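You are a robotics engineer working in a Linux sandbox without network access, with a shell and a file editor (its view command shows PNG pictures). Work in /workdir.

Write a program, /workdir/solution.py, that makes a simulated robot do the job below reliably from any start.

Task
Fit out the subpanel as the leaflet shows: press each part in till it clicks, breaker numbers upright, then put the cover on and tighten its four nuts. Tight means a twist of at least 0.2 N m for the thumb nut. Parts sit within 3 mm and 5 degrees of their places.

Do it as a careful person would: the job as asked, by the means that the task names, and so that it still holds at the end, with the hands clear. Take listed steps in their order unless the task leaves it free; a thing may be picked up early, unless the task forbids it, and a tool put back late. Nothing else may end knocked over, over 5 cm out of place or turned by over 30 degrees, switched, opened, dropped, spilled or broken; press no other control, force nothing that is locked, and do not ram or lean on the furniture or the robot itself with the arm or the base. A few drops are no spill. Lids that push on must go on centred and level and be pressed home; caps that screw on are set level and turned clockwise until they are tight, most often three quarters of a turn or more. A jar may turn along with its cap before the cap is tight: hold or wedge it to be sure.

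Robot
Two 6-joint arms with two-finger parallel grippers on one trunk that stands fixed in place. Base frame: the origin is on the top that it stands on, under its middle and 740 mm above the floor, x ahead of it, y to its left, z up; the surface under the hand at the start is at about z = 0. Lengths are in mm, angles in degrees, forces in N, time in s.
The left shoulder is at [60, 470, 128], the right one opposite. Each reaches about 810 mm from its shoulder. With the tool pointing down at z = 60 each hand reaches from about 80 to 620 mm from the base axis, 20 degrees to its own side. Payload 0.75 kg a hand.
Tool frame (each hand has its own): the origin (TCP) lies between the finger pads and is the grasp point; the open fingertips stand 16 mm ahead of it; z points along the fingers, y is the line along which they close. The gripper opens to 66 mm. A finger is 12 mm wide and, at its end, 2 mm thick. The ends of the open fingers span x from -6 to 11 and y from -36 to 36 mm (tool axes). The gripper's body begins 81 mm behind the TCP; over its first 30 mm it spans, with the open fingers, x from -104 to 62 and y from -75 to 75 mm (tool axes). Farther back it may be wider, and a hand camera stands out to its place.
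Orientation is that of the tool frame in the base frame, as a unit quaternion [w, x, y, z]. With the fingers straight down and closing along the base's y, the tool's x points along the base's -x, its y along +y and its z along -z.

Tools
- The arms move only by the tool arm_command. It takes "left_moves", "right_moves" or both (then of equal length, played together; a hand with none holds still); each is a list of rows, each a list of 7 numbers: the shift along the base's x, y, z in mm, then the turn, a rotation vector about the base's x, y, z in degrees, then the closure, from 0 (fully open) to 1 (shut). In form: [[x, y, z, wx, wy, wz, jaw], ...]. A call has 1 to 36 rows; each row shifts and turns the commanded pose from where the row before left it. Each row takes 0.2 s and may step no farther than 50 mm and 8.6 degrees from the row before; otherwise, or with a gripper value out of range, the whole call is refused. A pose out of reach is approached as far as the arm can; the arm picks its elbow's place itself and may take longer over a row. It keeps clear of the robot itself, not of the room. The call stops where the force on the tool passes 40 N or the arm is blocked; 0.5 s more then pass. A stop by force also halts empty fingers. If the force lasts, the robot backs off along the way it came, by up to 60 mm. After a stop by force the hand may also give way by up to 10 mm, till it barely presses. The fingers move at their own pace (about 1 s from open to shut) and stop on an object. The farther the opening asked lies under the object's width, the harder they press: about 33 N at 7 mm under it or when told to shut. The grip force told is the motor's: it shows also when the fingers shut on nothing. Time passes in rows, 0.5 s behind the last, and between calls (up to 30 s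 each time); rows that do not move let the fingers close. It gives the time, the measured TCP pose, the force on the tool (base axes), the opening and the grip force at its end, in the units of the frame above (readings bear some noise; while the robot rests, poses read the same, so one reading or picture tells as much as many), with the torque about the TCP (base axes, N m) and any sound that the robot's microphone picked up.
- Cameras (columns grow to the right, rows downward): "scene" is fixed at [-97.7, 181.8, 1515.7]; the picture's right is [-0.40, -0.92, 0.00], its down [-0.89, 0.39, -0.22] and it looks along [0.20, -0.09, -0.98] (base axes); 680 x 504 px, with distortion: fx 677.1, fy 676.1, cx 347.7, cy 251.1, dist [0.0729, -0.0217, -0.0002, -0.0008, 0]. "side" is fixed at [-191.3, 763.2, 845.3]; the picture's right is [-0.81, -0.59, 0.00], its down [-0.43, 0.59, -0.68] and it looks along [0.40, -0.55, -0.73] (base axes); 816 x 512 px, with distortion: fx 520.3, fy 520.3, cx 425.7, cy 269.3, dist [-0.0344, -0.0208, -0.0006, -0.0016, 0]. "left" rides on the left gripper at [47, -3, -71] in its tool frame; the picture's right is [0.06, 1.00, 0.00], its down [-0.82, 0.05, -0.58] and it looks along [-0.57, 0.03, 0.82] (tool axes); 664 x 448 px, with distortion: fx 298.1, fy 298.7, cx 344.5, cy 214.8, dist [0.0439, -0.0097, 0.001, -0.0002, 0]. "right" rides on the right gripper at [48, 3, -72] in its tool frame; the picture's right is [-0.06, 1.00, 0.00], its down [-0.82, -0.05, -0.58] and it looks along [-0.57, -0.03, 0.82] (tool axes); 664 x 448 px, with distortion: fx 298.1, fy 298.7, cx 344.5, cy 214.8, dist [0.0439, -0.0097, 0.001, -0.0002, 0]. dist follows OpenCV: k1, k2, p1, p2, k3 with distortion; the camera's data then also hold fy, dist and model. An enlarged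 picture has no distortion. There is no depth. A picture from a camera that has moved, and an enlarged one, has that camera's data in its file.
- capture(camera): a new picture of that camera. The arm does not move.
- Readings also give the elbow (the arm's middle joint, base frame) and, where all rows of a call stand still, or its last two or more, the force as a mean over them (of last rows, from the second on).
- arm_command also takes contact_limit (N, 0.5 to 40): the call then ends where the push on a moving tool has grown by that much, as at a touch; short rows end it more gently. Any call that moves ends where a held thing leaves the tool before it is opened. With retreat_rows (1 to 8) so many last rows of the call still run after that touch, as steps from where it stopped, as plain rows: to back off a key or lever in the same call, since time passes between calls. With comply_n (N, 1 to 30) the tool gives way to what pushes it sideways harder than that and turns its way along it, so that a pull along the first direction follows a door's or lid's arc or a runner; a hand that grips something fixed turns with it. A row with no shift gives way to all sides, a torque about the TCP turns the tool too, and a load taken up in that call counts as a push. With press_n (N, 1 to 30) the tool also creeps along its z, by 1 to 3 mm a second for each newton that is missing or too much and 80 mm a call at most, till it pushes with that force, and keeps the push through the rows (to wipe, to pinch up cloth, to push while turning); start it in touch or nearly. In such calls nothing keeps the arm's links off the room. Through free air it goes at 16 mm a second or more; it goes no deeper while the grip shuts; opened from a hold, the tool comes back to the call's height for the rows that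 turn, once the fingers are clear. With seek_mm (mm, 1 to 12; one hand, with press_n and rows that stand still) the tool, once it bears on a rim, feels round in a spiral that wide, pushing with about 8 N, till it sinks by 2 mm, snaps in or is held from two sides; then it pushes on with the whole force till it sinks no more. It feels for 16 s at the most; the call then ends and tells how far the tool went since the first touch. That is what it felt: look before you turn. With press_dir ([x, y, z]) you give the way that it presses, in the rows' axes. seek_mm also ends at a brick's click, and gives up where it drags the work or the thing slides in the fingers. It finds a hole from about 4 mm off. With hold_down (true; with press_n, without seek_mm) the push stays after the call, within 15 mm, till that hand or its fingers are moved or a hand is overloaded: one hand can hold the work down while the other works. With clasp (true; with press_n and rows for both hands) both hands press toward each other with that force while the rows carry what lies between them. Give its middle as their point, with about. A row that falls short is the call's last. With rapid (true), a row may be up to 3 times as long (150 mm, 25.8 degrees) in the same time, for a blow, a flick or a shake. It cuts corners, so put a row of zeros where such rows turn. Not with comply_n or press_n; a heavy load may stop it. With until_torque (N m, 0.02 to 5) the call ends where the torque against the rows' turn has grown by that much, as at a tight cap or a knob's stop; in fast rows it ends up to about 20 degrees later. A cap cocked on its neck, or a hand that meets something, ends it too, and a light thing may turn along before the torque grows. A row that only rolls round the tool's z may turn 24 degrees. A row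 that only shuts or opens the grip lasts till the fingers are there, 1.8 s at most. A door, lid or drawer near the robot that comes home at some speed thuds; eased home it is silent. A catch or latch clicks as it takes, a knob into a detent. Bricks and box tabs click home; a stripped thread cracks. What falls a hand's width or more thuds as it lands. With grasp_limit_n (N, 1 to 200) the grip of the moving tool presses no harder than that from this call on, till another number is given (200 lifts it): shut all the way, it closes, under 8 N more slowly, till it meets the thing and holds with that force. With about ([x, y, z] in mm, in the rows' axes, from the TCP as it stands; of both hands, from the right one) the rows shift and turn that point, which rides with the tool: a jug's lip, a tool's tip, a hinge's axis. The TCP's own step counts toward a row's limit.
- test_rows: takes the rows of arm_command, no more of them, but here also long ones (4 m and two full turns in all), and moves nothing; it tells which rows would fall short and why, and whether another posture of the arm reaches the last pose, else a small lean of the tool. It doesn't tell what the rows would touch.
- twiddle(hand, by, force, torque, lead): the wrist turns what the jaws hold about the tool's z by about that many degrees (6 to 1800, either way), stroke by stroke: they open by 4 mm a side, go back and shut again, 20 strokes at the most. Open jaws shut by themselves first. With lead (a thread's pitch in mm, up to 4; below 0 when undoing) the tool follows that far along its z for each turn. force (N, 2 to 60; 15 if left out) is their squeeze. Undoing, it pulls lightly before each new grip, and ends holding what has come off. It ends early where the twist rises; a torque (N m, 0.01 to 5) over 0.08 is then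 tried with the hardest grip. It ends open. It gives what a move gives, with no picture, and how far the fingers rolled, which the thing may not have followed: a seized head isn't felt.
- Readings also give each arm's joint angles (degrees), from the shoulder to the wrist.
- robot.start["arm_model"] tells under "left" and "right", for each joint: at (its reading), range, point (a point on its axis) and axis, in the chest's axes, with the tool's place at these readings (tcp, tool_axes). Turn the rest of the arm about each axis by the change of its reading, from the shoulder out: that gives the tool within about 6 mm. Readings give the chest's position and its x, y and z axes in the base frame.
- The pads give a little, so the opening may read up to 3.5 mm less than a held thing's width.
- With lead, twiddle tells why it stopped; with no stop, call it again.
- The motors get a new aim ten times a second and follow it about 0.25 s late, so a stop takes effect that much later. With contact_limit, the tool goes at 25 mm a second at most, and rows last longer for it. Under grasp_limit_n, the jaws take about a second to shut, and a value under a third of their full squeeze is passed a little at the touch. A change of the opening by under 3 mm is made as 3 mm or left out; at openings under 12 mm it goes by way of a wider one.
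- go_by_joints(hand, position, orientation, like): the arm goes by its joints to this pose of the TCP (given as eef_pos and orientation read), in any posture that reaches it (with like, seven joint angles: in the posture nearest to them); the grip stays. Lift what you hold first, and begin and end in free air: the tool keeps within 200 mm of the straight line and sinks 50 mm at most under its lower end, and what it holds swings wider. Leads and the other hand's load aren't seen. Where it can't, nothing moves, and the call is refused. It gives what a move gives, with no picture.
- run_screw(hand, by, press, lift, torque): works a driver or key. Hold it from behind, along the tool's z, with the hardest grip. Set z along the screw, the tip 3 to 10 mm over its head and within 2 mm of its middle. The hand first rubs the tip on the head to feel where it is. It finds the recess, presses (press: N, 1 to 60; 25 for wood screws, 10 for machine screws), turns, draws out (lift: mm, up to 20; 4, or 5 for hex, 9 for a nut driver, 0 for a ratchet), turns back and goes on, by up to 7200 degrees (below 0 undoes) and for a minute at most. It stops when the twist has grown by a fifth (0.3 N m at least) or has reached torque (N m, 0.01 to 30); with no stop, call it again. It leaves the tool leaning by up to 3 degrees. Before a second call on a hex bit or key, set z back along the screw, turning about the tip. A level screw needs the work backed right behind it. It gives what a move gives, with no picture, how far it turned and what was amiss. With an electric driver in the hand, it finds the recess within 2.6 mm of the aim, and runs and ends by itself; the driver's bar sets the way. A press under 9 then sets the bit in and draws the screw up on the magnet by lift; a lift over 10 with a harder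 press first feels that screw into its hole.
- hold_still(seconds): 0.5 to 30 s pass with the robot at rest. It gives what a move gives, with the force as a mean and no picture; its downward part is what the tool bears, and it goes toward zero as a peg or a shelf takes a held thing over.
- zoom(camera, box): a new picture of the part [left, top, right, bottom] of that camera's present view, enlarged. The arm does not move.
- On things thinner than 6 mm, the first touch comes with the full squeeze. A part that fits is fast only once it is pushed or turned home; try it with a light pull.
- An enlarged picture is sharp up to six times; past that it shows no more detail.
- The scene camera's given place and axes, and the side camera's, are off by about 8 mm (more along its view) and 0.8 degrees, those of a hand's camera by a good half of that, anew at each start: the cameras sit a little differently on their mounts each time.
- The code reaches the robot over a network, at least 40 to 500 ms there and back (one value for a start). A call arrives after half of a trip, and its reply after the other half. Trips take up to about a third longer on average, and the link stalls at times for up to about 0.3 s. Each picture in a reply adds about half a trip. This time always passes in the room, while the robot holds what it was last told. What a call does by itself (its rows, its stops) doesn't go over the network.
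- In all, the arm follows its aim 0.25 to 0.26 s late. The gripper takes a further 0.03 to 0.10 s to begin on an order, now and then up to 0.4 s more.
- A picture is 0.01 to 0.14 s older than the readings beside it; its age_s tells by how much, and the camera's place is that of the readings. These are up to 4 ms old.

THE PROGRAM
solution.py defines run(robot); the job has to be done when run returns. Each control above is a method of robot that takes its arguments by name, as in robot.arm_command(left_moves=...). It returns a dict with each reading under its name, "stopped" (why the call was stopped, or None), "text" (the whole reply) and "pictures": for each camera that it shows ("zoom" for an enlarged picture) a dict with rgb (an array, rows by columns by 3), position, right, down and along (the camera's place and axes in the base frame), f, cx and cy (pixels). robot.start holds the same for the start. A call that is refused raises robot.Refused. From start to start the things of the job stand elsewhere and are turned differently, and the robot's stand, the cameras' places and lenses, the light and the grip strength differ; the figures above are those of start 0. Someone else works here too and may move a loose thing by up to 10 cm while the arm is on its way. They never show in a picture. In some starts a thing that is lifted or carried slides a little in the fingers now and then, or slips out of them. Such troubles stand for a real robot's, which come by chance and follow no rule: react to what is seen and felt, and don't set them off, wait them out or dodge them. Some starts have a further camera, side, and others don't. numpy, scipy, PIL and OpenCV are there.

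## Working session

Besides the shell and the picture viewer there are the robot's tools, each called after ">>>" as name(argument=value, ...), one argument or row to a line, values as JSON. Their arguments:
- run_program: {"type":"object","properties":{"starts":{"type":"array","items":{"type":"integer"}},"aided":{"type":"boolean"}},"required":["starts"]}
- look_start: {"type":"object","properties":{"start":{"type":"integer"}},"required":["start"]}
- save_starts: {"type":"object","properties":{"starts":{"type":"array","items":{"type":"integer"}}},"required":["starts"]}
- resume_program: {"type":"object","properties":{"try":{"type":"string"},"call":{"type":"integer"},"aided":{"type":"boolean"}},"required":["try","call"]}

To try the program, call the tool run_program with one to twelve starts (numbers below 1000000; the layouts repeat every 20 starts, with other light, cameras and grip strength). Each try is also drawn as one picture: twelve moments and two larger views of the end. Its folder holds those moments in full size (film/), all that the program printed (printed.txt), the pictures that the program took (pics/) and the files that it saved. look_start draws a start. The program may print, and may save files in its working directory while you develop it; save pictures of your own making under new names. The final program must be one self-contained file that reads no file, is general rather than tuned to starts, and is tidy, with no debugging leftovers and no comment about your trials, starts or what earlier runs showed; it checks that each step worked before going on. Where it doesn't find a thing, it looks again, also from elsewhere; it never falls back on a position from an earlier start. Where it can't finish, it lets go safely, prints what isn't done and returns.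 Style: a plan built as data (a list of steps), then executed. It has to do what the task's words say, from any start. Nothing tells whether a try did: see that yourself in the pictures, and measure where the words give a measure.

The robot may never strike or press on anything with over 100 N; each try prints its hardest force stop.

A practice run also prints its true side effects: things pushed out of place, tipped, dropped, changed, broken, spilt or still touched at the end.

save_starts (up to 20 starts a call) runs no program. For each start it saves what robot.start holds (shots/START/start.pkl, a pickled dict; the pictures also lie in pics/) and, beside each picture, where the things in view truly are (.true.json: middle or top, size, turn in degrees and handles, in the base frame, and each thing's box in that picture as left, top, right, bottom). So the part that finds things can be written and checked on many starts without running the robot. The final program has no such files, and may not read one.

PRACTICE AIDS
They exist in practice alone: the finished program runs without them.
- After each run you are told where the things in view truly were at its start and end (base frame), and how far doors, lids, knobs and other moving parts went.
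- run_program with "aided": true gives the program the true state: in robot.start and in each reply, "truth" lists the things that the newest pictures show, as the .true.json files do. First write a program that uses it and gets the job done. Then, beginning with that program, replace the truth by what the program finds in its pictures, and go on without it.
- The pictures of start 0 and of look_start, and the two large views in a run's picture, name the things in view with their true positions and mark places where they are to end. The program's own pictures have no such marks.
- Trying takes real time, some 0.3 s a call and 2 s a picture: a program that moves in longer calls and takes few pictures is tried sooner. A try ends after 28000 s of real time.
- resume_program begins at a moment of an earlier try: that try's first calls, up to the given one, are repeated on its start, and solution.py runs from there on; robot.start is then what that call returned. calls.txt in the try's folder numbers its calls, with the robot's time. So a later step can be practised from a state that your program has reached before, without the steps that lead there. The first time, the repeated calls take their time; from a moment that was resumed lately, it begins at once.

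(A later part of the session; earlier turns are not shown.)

```bash
cd /workdir; cat src/d_arm.py
```

```text
# ---------------------------------------------------------------- the arms

DOWN = pose(rotation=np.diag([-1.0, 1.0, -1.0]))
OPEN, TIP = 66.0, 16.0
PADS = np.array([2.0, 0, TIP - 4])  # where the fingers hold a thing, in the tool frame
FINGER = (48, 48, 50)
GRAIN = np.repeat([0.1, 0.01], 3)  # of a row's numbers; what rounding drops is carried over to the next row
STIFFNESS = np.array([1.4, 4.7, 4.4, 0.9, 1.3, 0.42])  # N m for a degree by which a joint trails its command


def finger_section(z, opening, side):
    """The four corners of a finger's cross-section at z along the tool."""
    back = TIP - z
    return [(x, side * (opening / 2 + 0.078 * back + y), z)
            for y in (0, min(1.5 + 0.274 * back, 22)) for x in (-1.4 - 0.319 * back, 8.5 + 0.226 * back + 7 * (z < -43))]


@lru_cache(64)
def finger_shape(opening):
    spans = ((TIP, -28, 1), (-28, -40, 0), (-40, -46, 0), (-46, -70, 0))
    return Shape([(np.array(finger_section(a, opening, side) + finger_section(b, opening, side)), FINGER, weight)
                  for side in (1, -1) for a, b, weight in spans], spacing=2.0)


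@lru_cache(64)
def hand_points(opening):
    """Points on the outside of the fingers, their rail, the gripper's body, the wrist and the camera, in the tool frame."""
    sections = np.array([finger_section(z, opening, side) for z in np.r_[TIP:-75:-7] for side in (1, -1)])
    fingers = np.vstack([sections.reshape(-1, 3), (sections[:, 0::2] + sections[:, 1::2]).reshape(-1, 3) / 2])
    body = [np.mgrid[-36:36:3j, -74:74:7j, -77:-110:2j], np.mgrid[-102:58:7j, -28:28:3j, -77:-170:3j],
            np.mgrid[-45:45:3j, -45:45:3j, -200:-260:2j], np.mgrid[60:61, -20:20:3j, -62:-61]]
    return np.vstack([fingers, *(block.reshape(3, -1).T for block in body)])


class Chain:
    """The kinematics of one arm."""

    STRETCH = 598.0

    def __init__(self, model, chest):
        self.real = [j for j, axis in enumerate(model["axis"]) if np.any(axis)]
        self.axes, self.points = unit(np.array(model["axis"])[self.real]), np.array(model["point"])[self.real]
        self.rest, self.range = np.array(model["at"])[self.real], np.array(model["range"])[self.real]
        self.chest, self.tool = chest, pose(model["tcp"], square(model["tool_axes"]))
        self.shoulder, self.wrist = apply(chest, self.points[1]), apply(inv(self.tool), self.points[4])

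    def forward(self, q):
        """The tool's pose, and how it shifts and turns for a degree of each joint."""
        T, axes, points = self.chest, [], []
        turns = Rotation.from_rotvec(self.axes * (q - self.rest)[:, None], degrees=True).as_matrix()
        for axis, point, R in zip(self.axes, self.points, turns):
            axes.append(T[:3, :3] @ axis)
            points.append(apply(T, point))
            T = T @ pose(point - R @ point, R)
        T = T @ self.tool
        return T, np.c_[np.radians(np.cross(axes, T[:3, 3] - np.array(points))), axes].T

    def solve(self, goal, q):
        for _ in range(20):
            T, J = self.forward(q)
            miss = gap(T, goal)
            if np.abs(miss).max() < 0.005:
                break
            step = np.linalg.solve(J.T @ J + 1e-3 * np.eye(6), J.T @ miss)
            q = q + step * min(1, 25 / np.abs(step).max())
        return q

    def span(self, goal):
        return np.linalg.norm(apply(goal, self.wrist) - self.shoulder)

    def joints(self, goal):
        """Joint angles for a pose with the elbow up and the wrist bent, or None if it is out of reach."""
        if not 170 < self.span(goal) <= self.STRETCH:
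            return None
        now, then = self.points[4] - self.points[1], apply(goal, self.wrist) - self.shoulder
        swing = np.degrees(np.arctan2(then[1], then[0]) - np.arctan2(now[1], now[0])) * self.axes[0, 2]
        q = np.array([self.rest[0] + swing, 20, 80, 0, 80, 0])
        T, J = self.forward(q)
        q[5] = gap(T, goal)[3:] @ J[3:, 5]
        q = (self.solve(goal, q) + 180) % 360 - 180
        inside = np.all(q > self.range[:, 0] + 4) and np.all(q < self.range[:, 1] - 4) and abs(q[3]) < 90 and q[4] > 18
        return q if inside and np.abs(gap(self.forward(q)[0], goal)).max() < 0.1 else None

    def leaned(self, goal, about, least):
        """The pose, leaning back to the shoulder about a point of the tool as far as it has to for the arm to reach."""
        across, pivot = unit(np.cross(goal[:3, 3] - self.shoulder, (0, 0, 1))), apply(goal, about)
        leans = (pose(pivot, turn(across * a)) @ pose(-pivot) @ goal for a in np.arange(least, 55, 0.5))
        return next((T for T in leans if self.span(T) <= self.STRETCH), goal)


class Failed(Exception):
    """A move or a step did not work."""


class Arm:
    """One arm. Its true joint angles are its readings plus offsets. Friction keeps each joint behind its
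    command by a lead of sag + drag while it moves up and sag - drag while it moves down; both are learnt."""

    def __init__(self, robot, side):
        start = robot.start
        self.robot, self.side, self.sign = robot, side, 1 if side == "left" else -1
        self.chain = Chain(start["arm_model"][side], pose(start["chest position"], square(start["chest axes"])))
        self.q, self.opening, self.jaw = self.chain.rest, start[side + "_grip_width"], OPEN
        self.offsets, self.base, self.residue, self.tints = np.zeros(6), np.eye(4), np.zeros(6), []
        self.told_mount = inv(self.chain.forward(self.q)[0]) @ Picture(start["pictures"][side]).place
        self.mount = self.seen_mount = self.told_mount
        self.aim, self.aim_known, self.reply, self.clicks, self.holding = self.q, False, start, 0, 0.0
        self.leads = np.array([[0, 0.25], [-0.95, 0.6], [-0.5, 0.45], [0, 0.1], [0, 0.15], [0, 0.25]], float)
        self.doubt = np.tile(np.diag([0.3, 0.1]) ** 2, (6, 1, 1))

    def placed(self, q):
        """The true pose of the tool at these readings."""
        return self.base @ self.chain.forward(q + self.offsets)[0]

    @property
    def tool(self):
        return self.placed(self.q)

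    def joints(self, goal):
        """The readings at which the tool truly has this pose, or None."""
        q = self.chain.joints(inv(self.base) @ goal)
        return None if q is None else q - self.offsets

    def leaned(self, goal, about=(0, 0, 0), least=0):
        return self.base @ self.chain.leaned(inv(self.base) @ goal, about, least)

    def needed(self, goal):
        """The readings for a pose, which leans and rolls if the arm gets there no other way."""
        for least, roll in product(range(0, 50, 4), (0, 8, -8)):
            if (q := self.joints(self.leaned(goal @ level(0, 0, roll), least=least))) is not None:
                return q
        raise Failed(f"the {self.side} arm can't reach {goal[:3, 3].round()}")

    def near(self, goal, q):
        """The readings for a pose, or a leaning one if that is too far, that lie nearest to q."""
        return self.chain.solve(inv(self.base) @ self.leaned(goal), q + self.offsets) - self.offsets

    def load(self, q):
        """Sag and drag of the shoulder grow with the reach."""
        return np.array([1, abs(self.chain.forward(q)[1][2, 1]) / 7, 1, 1, 1, 1])

    def lead(self, q, direction=0):
        return self.load(q) * (self.leads[:, 0] + self.leads[:, 1] * direction)

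    def rates(self, point):
        """How a point that rides with the tool shifts and turns for a degree of each joint."""
        J = self.chain.forward(self.q + self.offsets)[1]
        J[:3] += np.radians(np.cross(J[3:].T, self.tool[:3, :3] @ point)).T
        return J

    @property
    def force(self):
        return np.array(self.reply.get(self.side + "_mean force", self.reply[self.side + "_force"]))

    def listen(self, reply):
        """Counts the parts that snap in, less those that pop out again."""
        heard = " ".join(line for line in reply["text"].splitlines() if line.startswith("heard"))
        self.clicks += heard.count("snap") - heard.count("pop")
        return reply

    def read(self, reply):
        self.reply, self.opening = self.listen(reply), reply[self.side + "_grip_width"]
        w, x, y, z = reply[self.side + "_orientation"]
        told = pose(reply[self.side + "_eef_pos"], Rotation.from_quat((x, y, z, w)).as_matrix())
        q = np.array(reply[self.side + "_joint angles"])[self.chain.real]
        T, J = self.chain.forward(q)
        self.q = q + np.linalg.solve(J.T @ J + 2 * np.eye(6), J.T @ gap(T, told))
        return reply

    def look(self):
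        picture = Picture(self.listen(self.robot.capture(camera=self.side))["pictures"][self.side])
        self.q = self.chain.solve(picture.place @ inv(self.told_mount), self.q)
        picture.place, picture.hand = self.tool @ self.mount, [(finger_shape(round(self.opening * 2) / 2), self.tool)]
        self.tints = [*self.tints, picture.tint][:9]
        picture.tint = np.median(self.tints, axis=0)
        return picture

    def call(self, control, **arguments):
        """Runs a control that moves the arm. Returns why it stopped or fell short, or None."""
        try:
            reply = self.read(control(**arguments))
        except self.robot.Refused as refusal:
            self.aim, self.aim_known = self.q + self.lead(self.q), False
            raise Failed(f"the {self.side} arm refuses: {refusal}") from refusal
        stopped = reply["stopped"] or next((line for line in reply["text"].splitlines() if "out of reach" in line), None)
        if stopped:
            self.aim, self.aim_known = self.q + self.lead(self.q), False
        if self.holding and self.opening < self.holding - 4:
            self.holding = 0.0
            raise Failed(f"the {self.side} hand lost what it held")
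        return stopped

    def reset(self, goal):
        """Goes to a pose in free air by a call that also makes the commanded pose known again."""
        q = self.needed(goal)
        T = self.chain.forward(q + self.lead(q))[0]
        x, y, z, w = Rotation.from_matrix(T[:3, :3]).as_quat()
        if not self.call(self.robot.go_by_joints, hand=self.side, position=T[:3, 3].tolist(), orientation=[w, x, y, z],
                         like=self.reply[self.side + "_joint angles"]):
            self.aim, self.aim_known = q + self.lead(q), True
        LOG("reset", self.aim - self.q, gap(goal, self.tool))  #DBG

    def send(self, aims, **options):
        """Plays joint commands, one to a row. Returns why the arm stopped short, or None."""
        for first in range(0, len(aims), 36):
            poses = [self.chain.forward(q)[0] for q in [self.aim, *aims[first:first + 36]]]
            totals = np.cumsum([self.residue, *(gap(a, b) for a, b in zip(poses, poses[1:]))], axis=0)
            sent = np.round(totals / GRAIN) * GRAIN
            self.residue = totals[-1] - sent[-1]
            rows = [[*map(float, step.round(2)), 1 - self.jaw / OPEN] for step in np.diff([0 * GRAIN, *sent[1:]], axis=0)]
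            self.aim = aims[first:first + 36][-1]
            if stopped := self.call(self.robot.arm_command, **{self.side + "_moves": rows}, **options):
                return stopped
        return None

    def learn(self, before, asked):
        """Updates sag and drag from where the joints came to rest after a move."""
        moved, lead, (T, J) = self.q - before, self.aim - self.q, self.chain.forward(self.q)
        if self.chain.span(T) > 565:  # nearly stretched, the elbow may lag with hardly any effect on the tool
            idle = np.linalg.svd(J * np.array([[1], [1], [1], [5], [5], [5]]))[2][-1]
            lead -= idle / idle[2] * (lead - self.lead(self.q, np.sign(asked)))[2]
        lead /= self.load(self.q)
        wander = 0.04 + np.array([0, 0.012, 0.008, 0, 0.003, 0]) * np.abs(moved[1:3]).sum()
        for j in range(6):
            self.doubt[j] += np.diag([wander[j], 0.4 * wander[j]]) ** 2
            h = np.array([1, np.sign(asked[j])])
            surprise, variance = lead[j] - h @ self.leads[j], h @ self.doubt[j] @ h + 0.13 ** 2
            if h[1] and surprise ** 2 < 2 + 9 * variance and (moved[j] * h[1] > 0.12 or surprise * h[1] > 0):
                gain = self.doubt[j] @ h / variance
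                self.leads[j] += gain * surprise
                self.leads[j, 1] = np.clip(self.leads[j, 1], 0.05, 1.5)
                self.doubt[j] -= np.outer(gain, h @ self.doubt[j])

    def follow(self, path, speed=45.0, free=True, spin=7.8, **options):
        """Moves through these readings, at most speed mm and spin degrees a row, and eases into the last.
        free says that nothing should be in the way."""
        before, aims, points = self.q, [], np.array([self.q, *path])
        asked = np.where(np.abs(np.diff(points, axis=0)) > 0.05, np.diff(points, axis=0), 0)
        idle = ~asked.any(0) & (np.abs(points[-1] - self.q) < 0.05)
        fine = np.array([self.aim, *(q + np.where(idle, self.aim - self.q, self.lead(q, np.sign(move)))
                                     for a, b, move in zip(points, points[1:], asked) for q in np.linspace(a, b, 7)[1:])])
        poses = [self.chain.forward(q)[0] for q in fine]
        gaps = np.array([gap(a, b) for a, b in zip(poses, poses[1:])])
        rows = np.maximum(np.linalg.norm(gaps[:, :3], axis=1) / speed, np.linalg.norm(gaps[:, 3:], axis=1) / spin)
        clock = np.r_[0, np.cumsum(rows + 1e-9)]
        ease = [t for t in clock[-1] - np.array([0.55, 0.15]) if t > 0.1] + [clock[-1]]
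        for t in [*np.linspace(0, ease[0], int(np.ceil(ease[0])) + 1)[1:], *ease[1:]]:
            aims.append(np.array([np.interp(t, clock, column) for column in fine.T]))
        stopped = self.send(aims, **options, **({"rapid": True} if spin > 8 else {}))
        if free and stopped:
            raise Failed(stopped)
        if free and self.aim_known:
            self.learn(before, asked[-1])
        return stopped

    def line(self, start, goal):
        """Readings along a straight line between two poses of about the same turn."""
        way = gap(start, goal)
        shares = np.linspace(0, 1, int(np.linalg.norm(way[:3]) / 30) + 2)[1:]
        poses = [pose(start[:3, 3] + s * way[:3], turn(s * way[3:]) @ start[:3, :3]) for s in shares]
        return [self.needed(T) for T in poses]

    def slide(self, goal, **options):
        return self.follow(self.line(self.tool, goal), **options)

    def rise(self, by, **options):
        """Goes straight up into free air."""
        goal = shifted(self.tool, 0, 0, by)
        self.slide(goal, **options)
        if not self.aim_known:
            self.reset(goal)

    def travel(self, goal, height):
        """Goes up to the height, across and down to the goal. In a wide swing it draws the hand in."""
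        here = self.tool
        above = shifted(goal, 0, 0, max(height - goal[2, 3], 0))
        path = self.line(here, shifted(here, 0, 0, height - here[2, 3])) if here[2, 3] < height - 3 else []
        first, last = path[-1] if path else self.q, self.needed(above)
        ends = np.array([self.placed(first)[:3, 3], self.placed(last)[:3, 3]])
        for share in np.linspace(0, 1, int(np.linalg.norm(ends[1] - ends[0]) / 50) + 2)[1:-1]:
            q = first + share * (last - first)
            T = self.placed(q)
            out = (ends[0] + share * (ends[1] - ends[0]) - self.chain.shoulder) * (1, 1, 0)
            drawn = np.clip(np.linalg.norm(out) - 400, 0, 2 * abs(last[0] - first[0])) * np.sin(np.pi * share)
            path.append(self.near(shifted(T, *(-drawn * unit(out))), q))
        self.follow(path + [last] + (self.line(above, goal) if goal[2, 3] < height else []))

    def glide(self, goal, scene, cargo=()):
        """Goes to the goal on a straight course, unhurried, and keeps the hand and these points of the tool's
        frame just clear of the scene on the way."""
        here, last = self.tool, self.needed(goal)
        way = goal[:3, 3] - here[:3, 3]
        shares = np.linspace(0, 1, int(max(np.linalg.norm(way[:2]) / 20, np.abs(last - self.q).max() / 12)) + 2)
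        guesses = self.q + shares[:, None] * (last - self.q)
        stations = [pose(here[:3, 3] + share * way, self.placed(q)[:3, :3]) for share, q in zip(shares, guesses)]
        body = np.vstack([hand_points(round(max(self.opening, self.jaw))), *cargo])
        points = np.array([apply(T, body) for T in stations])
        lifts = np.maximum(Relief(scene, points.reshape(-1, 3), 24).lift(points) + 22, 0)
        lifts = (lifts - 0.8 * np.linalg.norm(way[:2]) * np.abs(shares - shares[:, None])).max(1)
        stations = [shifted(T, 0, 0, lift) for T, lift in zip(stations, lifts)]
        path = self.line(here, stations[0]) if lifts[0] > 1 else []
        path += [self.near(T, q) for T, q in zip(stations[1:], guesses[1:])]
        self.follow(path + (self.line(stations[-1], goal) if lifts[-1] > 1 else []), 22)

    def settle(self, goal, within, point=(0, 0, 0), tries=6):
        """Nudges the joints till a point that rides with the tool is within (shifts and turns) of where the goal
        has it. Joints stick and slip, so each nudge moves only those that are worth the scatter."""
        for attempt in range(tries + 1):
            miss = gap(self.tool @ pose(point), goal @ pose(point)) / within
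            LOG("settle", self.side, miss * within)  #DBG
            if np.abs(miss).max() < 1 or attempt == tries:
                return miss * within
            J, choices = self.rates(point) / np.array(within)[:, None], []
            for chosen in np.array(list(np.ndindex((2,) * 6)), bool)[1:]:
                step = np.zeros(6)
                step[chosen] = np.linalg.lstsq(J[:, chosen], miss, rcond=None)[0]
                scatter = 0.1 + np.maximum(0.2 - np.abs(step), 0) + (0, 0.15 * (step[1] < 0), 0, 0, 0, 0)
                cost = ((miss - J @ step) ** 2).sum() + ((J * scatter)[:, chosen] ** 2).sum() + 0.02 * step @ step
                choices.append((cost, step))
            self.follow([self.q + min(choices, key=lambda choice: choice[0])[1]])

    def push(self, newtons, point, direction=(0, 0, -1)):
        """Presses at a point that rides with the tool, by commanding each joint ahead as far as its share of the
        force bends it. With no force the arm only takes its load off."""
        bend = np.degrees(self.rates(point)[:3].T @ direction) * newtons / 1000 / STIFFNESS
        aim = self.q + self.lead(self.q, np.clip(bend / 0.2, -1, 1)) + bend
        way = gap(self.chain.forward(self.aim)[0], self.chain.forward(aim)[0])
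        return self.send([*np.linspace(self.aim, aim, int(np.linalg.norm(way[:3]) / 8) + 3)[1:], aim, aim, aim])

    def grip(self, opening):
        self.jaw, self.holding = float(np.clip(opening, 0, OPEN)), 0.0
        self.send([self.aim])

    def find_mount(self, backdrops):
        """Finds the camera's true place on the gripper from the open fingers in its picture. The brightest of
        several pictures of them shows them best."""
        picture, tool, shape, trials = copy(self.look()), self.tool, finger_shape(OPEN), []
        picture.rgb, picture.hand = np.max([picture.rgb, *backdrops], 0), []
        for depth in (-12, -6, 0, 6, 12):
            T = sweep(picture, shape, tool @ pose((0, 0, depth)), 45)
            trials.append(fit([picture], shape, pose(T[:3, 3], tool[:3, :3]), (5, 5, 5, 0.5, 0.5, 0.5), (),
                              (20, 14, 8, 5, 3, 3), pose(self.mount[:3, 3]), tool))
        T, score, _ = max(trials, key=lambda trial: trial[1])
        LOG("fingers", self.side, score, six(inv(self.mount) @ inv(T) @ picture.place))  #DBG
        if score < 0.5:
            raise Failed(f"the {self.side} camera does not show the fingers")
        self.mount = self.seen_mount = inv(T) @ picture.place


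def calibrate(arms, views, panel):
    """Sets the arms' joint offsets and camera mounts so that all views of the panel agree; returns its pose.
    A view is (arm, readings, the panel's pose in the camera's frame, the covariance of that pose)."""
    spread = np.tile([1, 1, 1, 2.5, 1.5, 3, 0.6, 0.6, 0.8, 0.4, 0.4, 0.4, 0.7, 0.7, 1, 0.2, 0.2, 0.01], len(arms))
    floor = np.diag([0.15, 0.15, 0.15, 0.05, 0.05, 0.04]) ** 2
    weights = [np.linalg.cholesky(np.linalg.inv(0.25 * covariance + floor)).T for *_, covariance in views]

    def misses(x):
        for arm, values in zip(arms, (x[3:] * spread).reshape(len(arms), -1)):
            arm.offsets, arm.mount = values[:6], arm.seen_mount @ nudge(values[6:12])
            arm.base = pose(arm.chain.shoulder) @ nudge(values[12:]) @ pose(-arm.chain.shoulder)
        back = inv(level(*x[:3]))
        return np.concatenate([x[3:], *(weight @ six(back @ arm.placed(q) @ arm.mount @ T)
                                        for (arm, q, T, _), weight in zip(views, weights))])

    x = np.r_[panel[:2, 3], yaw_of(panel), np.zeros(len(spread))]
    x = least_squares(misses, x, loss="soft_l1", f_scale=2, ftol=1e-4).x
    LOG("calib", x[:3], (x[3:] * spread).reshape(len(arms), -1), np.abs(misses(x)[len(spread):]).reshape(-1, 6).max(1))  #DBG
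    misses(x)
    return level(*x[:3])
```

```bash
cd /workdir; cat dev/calls.py; cat dev/t_stuck.py | head -60; for s in 2 8 12; do grep -n -B12 "fingers missed" runs/036_start$s/log.txt | cut -c1-260 | grep -v "^--" | tail -32; echo ======; done
```

```text
import pickle,sys
def show(d,a,b):
    f=open(d+'/replies.pkl','rb')
    while True:
        try: n,k,args,r=pickle.load(f)
        except EOFError: break
        if a<=n<=b:
            if 'time_s' not in r: print(n,k,args); continue
            s='left' if 'left_moves' in args or args.get('hand')=='left' or args.get('camera')=='left' else 'right'
            print(n,k,s,r['time_s'],r[s+'_eef_pos'],r[s+'_grip_width'],r[s+'_grip_force'],r[s+'_force'],r['stopped'],[l for l in r['text'].split('\n') if l.startswith('heard')], len(args.get(s+'_moves',[])))
show(sys.argv[1],int(sys.argv[2]),int(sys.argv[3]))
"""why can't the fingers get at it"""
from harness import *
from sol import *
import sys,sol,vis
sol.LOG=lambda *a:0
CASES=[(0,273,'ground bar'),(14,88,'bushing'),(14,262,'neutral bar'),(14,467,'lug cover'),(14,760,'lug cover'),(3,94,'bushing'),(3,350,'ground bar'),(3,789,'double breaker'),(6,463,'lug cover'),(17,1051,'blue breaker')]
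def load(s,n,name):
    job,_=restore(f'/workdir/runs/033_start{s}/ck_{n}.pkl'); thing=[t for t in job.things if t.kind.name==name and t.lost and t.__dict__.get("doubts") and not t.fitted][0]; thing.lost=False
    return job,thing
def top(job,thing,extra=(),half=130):
    c=apply(thing.pose,thing.kind.shape.centre); g=np.mgrid[half:-half:320j,half:-half:320j].reshape(2,-1).T+c[:2]
    eye=np.r_[c[:2],3000.]; d,t=trace(job.scene()+job.frame+list(extra),eye,unit(np.c_[g,0*g[:,0]]-eye))
    mix=np.array([[0.2,0.2,0.2],[0.7,-0.7,0],[0.4,0.4,-0.8]]); rgb=np.exp(t@np.linalg.inv(mix).T)-14
    h=np.where(np.isfinite(d),3000-d,0); im=(rgb*(0.75+np.clip(h,0,80)/160)[:,None]).clip(0,255).reshape(320,320,3).astype(np.uint8); cv2.circle(im,(160,160),4,(255,0,255),-1); return im
if __name__=='__main__':
    ims=[]
    for s,n,name in CASES:
        job,thing=load(s,n,name); ways=job.ways(thing); cnt=np.zeros(4,int); best=-99
        for (grasp,width),arm in product(all_grasps(thing.kind),job.arms):
            tool=thing.pose@grasp
            if -tool[2,2]>np.cos(np.radians(53)) and abs(tool[2,1])<.72:
                cnt[0]+=1; r=room(tool,width+12,ways.others); q=arm.joints(tool); cnt[1]+=r>1.5; cnt[2]+=q is not None
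                if q is not None: best=max(best,r); cnt[3]+=r>1.5
        print(s,n,name,apply(thing.pose,thing.kind.shape.centre).round(),'stands',thing.stands,'grasps/room/reach/both',cnt,'best room',round(best,1),'righting',bool(ways.righting(thing.pose)),flush=True)
        im=top(job,thing); cv2.putText(im,f'{s} {n} {name}',(3,14),0,.5,(255,255,255),1); ims.append(im)
    vis.save('/tmp/stuck.png',np.vstack([np.hstack(ims[:5]),np.hstack(ims[5:])]))
190-#326 settle right [ 0.14 -0.01 -0.24  0.13 -0.45  0.03]
191-#327 gripped blue breaker 45.5 [ 0.04 -0.35 -0.17  0.48  0.3   0.1 ]
192-#328 standing 0.77 [-0.32 -0.02 -0.31  0.   -0.03  0.  ] [-0.4  -1.87 -0.39  0.04 -0.51  3.95]
193-#330 hold blue breaker 0.83 4.9 [ 0.1   1.84  0.49 -0.45  0.66 -3.68]
194-#332 put [ 482.03 -324.67   11.08  -80.76  -46.71   46.82] -1.53 [1.3 1.  6.9]
195-#341 found [ 452.35 -305.8    10.16] [-0.87  0.49  0.01] [-0.49 -0.87 -0.03] False
196-#341 GRADE blue breaker True at [ 452. -306.   10.] tilt 90 yaw -119 | truth (4.7, 90, 168.0) ev [2.25 2.2  0.93] cpu 17
197-#341 righting blue breaker right [(np.float64(9.2), 1, 44, 12, array([ 431., -294.,   22.]), array([ 0.44, -0.22, -0.87])), (np.float64(0.6), 0, 44, 12, array([ 452., -302.,   62.]), array([-0.  , -0.74, -0.67]))]
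198-#343 reset [ 0.24 -0.32  0.05 -0.35 -0.28  0.17] [ 1.81  0.41  6.24  0.76 -0.42 -0.38]
199-#344 spot blue breaker 0.68 0.95 [ 2.63 -0.95 -0.41 -0.01  0.3   0.12]
200-#346 settle right [ 0.95 -0.68  0.56 -0.13 -0.04 -0.12]
201-#347 gripped blue breaker 56.7 [-10.25   2.66 -11.3   -0.6   -1.16  -0.03]
202:#347 FAILED blue breaker in slot 4 the fingers missed the blue breaker
======
94-#162 righting red breaker left [(np.float64(13.2), 2, 25.2, 12, array([ 48., -80.,  39.]), array([-0.71, -0.25, -0.65])), (np.float64(0.0), 2, 25.2, 12, array([140.,  -3.,  52.]), array([ 0.  ,  0.34, -0.94]))]
95-#165 reset [ 0.14 -1.15  0.18  0.4  -0.34 -0.39] [ 1.86 -0.53  3.54 -0.16 -0.27  0.15]
96-#166 spot red breaker 0.7 0.95 [-1.58 -1.67  0.12  0.31  0.02 -3.87]
97-#168 settle left [ 1.28 -2.75  3.75 -0.55 -0.   -0.07]
98-#169 settle left [ 0.45 -0.48  2.64 -0.32  0.13 -0.16]
99-#170 settle left [-1.12 -0.5   0.82 -0.49 -0.11 -0.06]
100-#171 gripped red breaker 0.0 [-1.96  1.91 -0.64 -0.09  0.37 -0.53]
101:#171 FAILED red breaker in slot 3 the fingers missed the red breaker
149-#275 settle left [-0.43  0.13  0.18 -0.03 -0.24 -0.3 ]
150-#276 gripped blue breaker 45.1 [-0.25 -0.54  1.68  0.22  0.27 -0.22]
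151-#277 standing 0.83 [-0.92 -0.04  0.06  0.   -0.06 -0.  ] [ 0.83 -2.86 -0.56  0.76  0.6  -3.15]
152-#279 hold blue breaker 0.86 5.67 [-0.84  2.82  0.57  0.2  -0.5   3.81]
153-#281 put [173.72 171.76  11.27 -69.09 -69.41  69.42] -1.37 [-0.2 -0.9  7.6]
154-#290 found [140.07 170.24  11.68] [-1.   -0.01 -0.02] [-0.01  1.    0.02] False
155-#290 GRADE blue breaker True at [140. 170.  12.] tilt 91 yaw 90 | truth (4.3, 90, -162.0) ev [2.41 2.49 0.95] cpu 19
156-#290 righting blue breaker left [(np.float64(3.6), 1, 44, 12, array([109., 170.,  17.]), array([ 0.66,  0.02, -0.75])), (np.float64(2.5), 0, 44, 12, array([122., 196.,  66.]), array([ 0.77,  0.  , -0.64]))]
157-#292 reset [ 0.26 -0.25  0.07 -0.41 -0.03  0.6 ] [-0.83 -2.69  3.37 -0.34  0.6   0.12]
158-#293 spot blue breaker 0.94 0.96 [ 2.67 -0.11 -0.2  -0.03  0.18 -0.22]
159-#295 settle left [ 0.04  0.22 -0.06  0.03 -0.   -0.25]
160-#296 gripped blue breaker 57.0 [ 11.21   2.31 -11.01  -0.74   1.54   0.01]
161:#296 FAILED blue breaker in slot 4 the fingers missed the blue breaker
162-#299 checkpoint failed
163-#315 lost ['blue breaker']
164-#315 lead blue breaker [141.48 169.61  22.18]
165-#321 found [141.56 168.92  11.44] [-1.   -0.    0.01] [-0.    1.   -0.01] False
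166-#321 GRADE blue breaker True at [142. 169.  11.] tilt 90 yaw 90 | truth (4.9, 90, -161.0) ev [2.51 2.3  0.76] cpu 17
167-#321 righting blue breaker left [(np.float64(4.3), 1, 44, 12, array([116., 169.,  22.]), array([ 0.64, -0.  , -0.77])), (np.float64(1.2), 0, 44, 12, array([117., 196.,  60.]), array([ 0.77, -0.  , -0.64]))]
168-#323 reset [ 0.27 -0.28  0.04 -0.37 -0.17  0.17] [ 0.13 -1.89  2.58 -0.47  0.37  0.39]
169-#324 spot blue breaker 0.88 0.88 [ 3.47 -0.14  0.4   0.05  0.09 -0.11]
170-#326 settle left [ 0.3   0.36 -0.1   0.27 -0.05 -0.15]
171-#327 gripped blue breaker 57.0 [-12.67  -3.17 -11.17   0.95  -1.53  -0.1 ]
172:#327 FAILED blue breaker in slot 4 the fingers missed the blue breaker
======
117-#189 settle left [ 0.42 -1.2   2.72 -0.23  0.3  -0.02]
118-#190 gripped red breaker 45.2 [ 0.29 -1.37  2.8   0.1  -0.44  0.02]
119-#191 standing 0.76 [ 1.03  0.    0.06 -0.    0.24  0.01] [ 0.08 -0.14  0.04 -0.08  0.02  0.3 ]
120-#193 hold red breaker 0.84 0.33 [ 0.03 -0.24  0.07 -0.24 -0.14  0.12]
121-#195 put [175.41 172.73  11.29  69.26 -69.42 -69.41] -1.37 [-0.4 -0.1 -0.5]
122-#204 found [142.22 175.57  11.09] [-1.    0.01  0.01] [-0.01 -1.   -0.02] False
123-#204 GRADE red breaker True at [142. 176.  11.] tilt 90 yaw -90 | truth (4.7, 90, -19.0) ev [2.24 2.19 0.76] cpu 18
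124-#204 righting red breaker left [(np.float64(4.0), 1, 44, 12, array([111., 176.,  17.]), array([ 0.64,  0.01, -0.77])), (np.float64(2.3), 0, 44, 12, array([134., 196.,  66.]), array([ 0.77,  0.  , -0.64]))]
125-#206 reset [ 0.15 -0.28 -0.04 -0.06  0.05  0.1 ] [ 0.33 -1.78  3.8  -0.82  0.34  0.19]
126-#207 spot red breaker 0.71 0.97 [ 2.33 -0.48 -0.46 -0.04  0.07  0.46]
127-#209 settle left [-1.29 -0.34 -1.19  0.53 -0.26 -0.41]
128-#210 gripped red breaker 54.9 [ 10.44   3.19 -11.15  -1.03   1.3   -1.38]
129:#210 FAILED red breaker in slot 3 the fingers missed the red breaker
130-#213 checkpoint failed
131-#228 lost ['red breaker']
132-#228 lead red breaker [146.09 175.4   22.25]
133-#234 found [143.12 173.82  11.34] [-1.    0.01  0.  ] [-0.01 -1.   -0.01] False
134-#234 GRADE red breaker True at [143. 174.  11.] tilt 90 yaw -90 | truth (4.5, 90, -19.0) ev [2.22 2.14 0.91] cpu 17
135-#234 righting red breaker left [(np.float64(4.9), 1, 44, 12, array([117., 174.,  22.]), array([ 0.64,  0.  , -0.77])), (np.float64(0.6), 0, 44, 12, array([151.,  52.,  60.]), array([-0.77, -0.  , -0.64]))]
136-#236 reset [ 0.16 -0.25  0.13 -0.54 -0.2   0.28] [-1.95 -2.96  4.11 -0.67  0.79  0.15]
137-#237 spot red breaker 0.79 0.94 [ 4.28 -0.67 -0.67 -0.22  0.33  0.44]
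138-#239 settle left [-0.93  0.51 -0.44  0.34 -0.09 -0.07]
139-#240 gripped red breaker 57.2 [ -8.3   -2.53 -12.73   1.17  -1.46   0.4 ]
140:#240 FAILED red breaker in slot 3 the fingers missed the red breaker
======
```

```bash
cd /workdir; python dev/calls.py runs/036_start8 290 299 | cut -c1-250; python dev/calls.py runs/036_start2 343 349 | cut -c1-250; ls runs/036_start8/pics | awk -F_ '$1>=285 && $1<=298' | head -20; ls runs/036_start8 | head -40; sed -n 172,215p runs/036_start8/log.txt | cut -c1-240
```

```text
290 capture {'camera': 'left'}
291 arm_command left 716.4 [47.7, 169.9, 106.3] 66.1 0.1 [-0.3, -1.0, 1.9] None [] 34
292 go_by_joints left 717.2 [46.0, 167.7, 94.9] 66.1 0.2 [0.5, -0.7, 1.0] None [] 0
293 capture {'camera': 'left'}
294 arm_command left 719.4 [112.2, 171.3, 57.2] 56.0 0.1 [-0.7, 0.4, 0.6] None [] 6
295 arm_command left 720.4 [113.5, 172.0, 42.1] 56.0 0.1 [-0.3, -0.7, 0.5] None [] 2
296 arm_command left 721.9 [114.8, 169.6, 33.8] 57.0 3.0 [-6.7, 5.7, 30.8] None [] 4
297 arm_command left 723.9 [114.4, 169.5, 33.7] 56.0 0.3 [0.3, -0.5, -0.6] None [] 7
298 arm_command left 725.0 [114.5, 169.5, 33.8] 66.1 0.1 [0.4, 0.0, -0.2] None [] 1
299 arm_command left 727.6 [114.2, 170.6, 185.4] 66.1 0.2 [0.1, 0.4, -1.3] None [] 10
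343 go_by_joints right 849.4 [388.1, -276.3, 106.3] 66.1 0.0 [0.7, 0.4, 1.2] None [] 0
344 capture {'camera': 'right'}
345 arm_command right 851.6 [429.5, -299.8, 60.5] 56.0 0.1 [-0.4, -1.0, 0.6] None [] 6
346 arm_command right 852.6 [430.4, -299.5, 43.6] 56.0 0.0 [0.7, 0.5, 1.4] None [] 2
347 arm_command right 854.0 [435.4, -300.4, 35.1] 56.7 2.3 [-9.3, -1.4, 23.6] None [] 4
348 arm_command right 856.1 [436.1, -300.8, 35.6] 56.0 0.1 [-0.7, 0.0, 2.8] None [] 7
349 arm_command right 857.1 [435.8, -300.6, 35.6] 65.8 0.0 [-0.3, -0.2, -1.5] None [] 1
287_scene.json
287_scene.png
288_zoom.json
288_zoom.png
289_zoom.json
289_zoom.png
290_zoom.json
290_zoom.png
291_zoom.json
291_zoom.png
292_zoom.json
292_zoom.png
293_zoom.json
293_zoom.png
294_zoom.json
294_zoom.png
295_zoom.json
295_zoom.png
296_zoom.json
296_zoom.png
calls.txt
ck_120.pkl
ck_133.pkl
ck_174.pkl
ck_237.pkl
ck_248.pkl
ck_299.pkl
ck_330.pkl
ck_385.pkl
ck_466.pkl
ck_478.pkl
ck_54.pkl
ck_562.pkl
ck_81.pkl
feat_103.pkl
feat_155.pkl
feat_162.pkl
feat_196.pkl
feat_218.pkl
feat_270.pkl
feat_290.pkl
feat_321.pkl
feat_352.pkl
feat_372.pkl
feat_407.pkl
feat_427.pkl
feat_448.pkl
feat_500.pkl
feat_521.pkl
feat_542.pkl
film
film.png
insp_0103.png
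insp_0155.png
insp_0162.png
insp_0196.png
insp_0218.png
insp_0270.png
insp_0290.png
insp_0321.png
#327 FAILED blue breaker in slot 4 the fingers missed the blue breaker
#330 checkpoint failed
#346 lost ['blue breaker']
#346 lead blue breaker [144.04 165.19  22.19]
#352 found [144.48 165.96  11.6 ] [-1.   -0.   -0.02] [-0.    1.   -0.01] False
#352 GRADE blue breaker True at [144. 166.  12.] tilt 91 yaw 90 | truth (4.7, 90, -162.0) ev [2.51 2.39 0.9 ] cpu 17
#352 righting blue breaker left [(np.float64(1.1), 1, 46, 12, array([156., 127.,  22.]), array([ 0.02,  0.17, -0.99])), (np.float64(0.0), 1, 46, 12, array([152.,  85.,  23.]), array([ 0.  ,  0.17, -0.98]))]
#354 reset [ 0.05 -0.3  -0.1  -0.   -0.05 -0.31] [ 1.09 -1.99  3.48 -0.85 -0.28  0.33]
#355 spot blue breaker 0.91 0.79 [ 0.81  0.1  -0.26  0.02  0.04 -0.69]
#356 settle left [-1.24  0.17  0.31  0.33  0.24 -0.1 ]
#357 settle left [ 0.07  0.89 -0.37 -0.04  0.02  0.01]
#358 gripped blue breaker 45.1 [-0.87 -0.06 -0.32 -0.04  0.01  0.04]
#359 standing 0.76 [ 0.88 -0.02  0.78 -0.01 -1.12 -0.02] [-0.35  1.04 -0.24  0.64  0.19 -0.01]
#361 hold blue breaker 0.77 0.25 [ 0.06  0.09  0.03  0.27 -0.01 -0.04]
#363 put [173.55 123.88  12.8  -69.16 -69.2   69.04] 0.07 [-2.   2.2 10. ]
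#372 found [138.96 123.14  11.8 ] [-1.   -0.    0.04] [-0.    1.   -0.02] False
#372 GRADE blue breaker True at [139. 123.  12.] tilt 88 yaw 90 | truth (4.1, 90, -162.0) ev [2.51 2.39 0.92] cpu 17
#372 righting blue breaker left [(np.float64(11.0), 1, 44, 12, array([108., 123.,  19.]), array([ 0.61, -0.01, -0.79])), (np.float64(2.5), 0, 44, 12, array([122., 196.,  66.]), array([ 0.77,  0.  , -0.64]))]
#374 reset [ 0.22 -0.44  0.21 -0.43 -0.41  0.35] [ 0.03 -1.49  4.27 -0.41  0.35  0.3 ]
#375 spot blue breaker 0.86 0.98 [ 1.58 -0.71  0.34  0.   -0.39 -0.76]
#377 settle left [ 0.4  -0.09  0.84  0.02  0.02  0.01]
#378 settle left [-0.21 -0.   -0.97 -0.06  0.02 -0.09]
#379 gripped blue breaker 43.4 [ 0.14 -0.17 -0.35 -0.04 -0.12  0.04]
#380 standing 0.76 [ 0.77  0.03  0.96 -0.01 -0.56  0.02] [ 0.33 -1.41 -0.33 -1.68 -0.22 -0.86]
#381 >> arm_command stopped in row 6 (left hand): the held thing left the tool; the commanded pose is now the measured one ['stopped in row 6 (left hand): the held thing left the tool; the commanded pose is now the measured one']
#381 FAILED blue breaker in slot 4 the left hand lost what it held
#385 reset [-0.03 -0.7  -0.67 -0.28 -0.15 -0.12] [-0.13  1.7  -0.6   0.2   0.07  0.26]
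#385 checkpoint failed
#401 lost ['blue breaker']
#401 lead blue breaker [140.93 125.32  22.32]
#407 found [141.38 125.75  12.6 ] [-1.   -0.03  0.  ] [-0.03  1.    0.  ] False
#407 GRADE blue breaker True at [141. 126.  13.] tilt 90 yaw 92 | truth (4.5, 90, -160.0) ev [2.4  2.38 0.97] cpu 17
#407 righting blue breaker left [(np.float64(1.0), 1, 46, 12, array([154.,  87.,  23.]), array([-0.01,  0.17, -0.98])), (np.float64(0.0), 1, 46, 12, array([152.,  85.,  23.]), array([ 0.  ,  0.17, -0.98]))]
#409 reset [-0.01 -0.58  0.26 -0.04 -0.44 -0.27] [ 0.98 -2.32  3.53 -0.49 -0.27  0.32]
#410 spot blue breaker 0.89 0.75 [ 0.69  0.47 -0.44  0.04  0.06 -0.28]
#411 settle left [-0.63 -0.57  2.52  0.07  0.06 -0.36]
#412 settle left [ 0.49  0.22 -0.35  0.21 -0.07  0.24]
#413 gripped blue breaker 45.1 [-0.12 -1.11  0.54 -0.04 -0.    0.42]
#414 standing 0.77 [ 0.49 -0.    0.23  0.   -0.34 -0.  ] [-0.44  1.03  0.21 -0.2   0.03  0.5 ]
#416 hold blue breaker 0.82 0.3 [0.03 0.08 0.04 0.26 0.09 0.16]
#418 put [175.26 124.09  12.7  -69.45 -69.33  68.92] -0.16 [ 1.3 -0.3  9. ]
#427 found [140.89 123.56  11.05] [-1.    0.01  0.01] [0.01 1.   0.01] False
#427 GRADE blue breaker True at [141. 124.  11.] tilt 89 yaw 90 | truth (4.4, 90, -162.0) ev [2.54 2.5  0.97] cpu 18
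#427 righting blue breaker left [(np.float64(10.6), 1, 44, 12, array([111., 124.,  19.]), array([ 0.49,  0.01, -0.87])), (np.float64(1.4), 0, 44, 12, array([139., 125.,  67.]), array([ 0.64, -0.37, -0.67]))]
```

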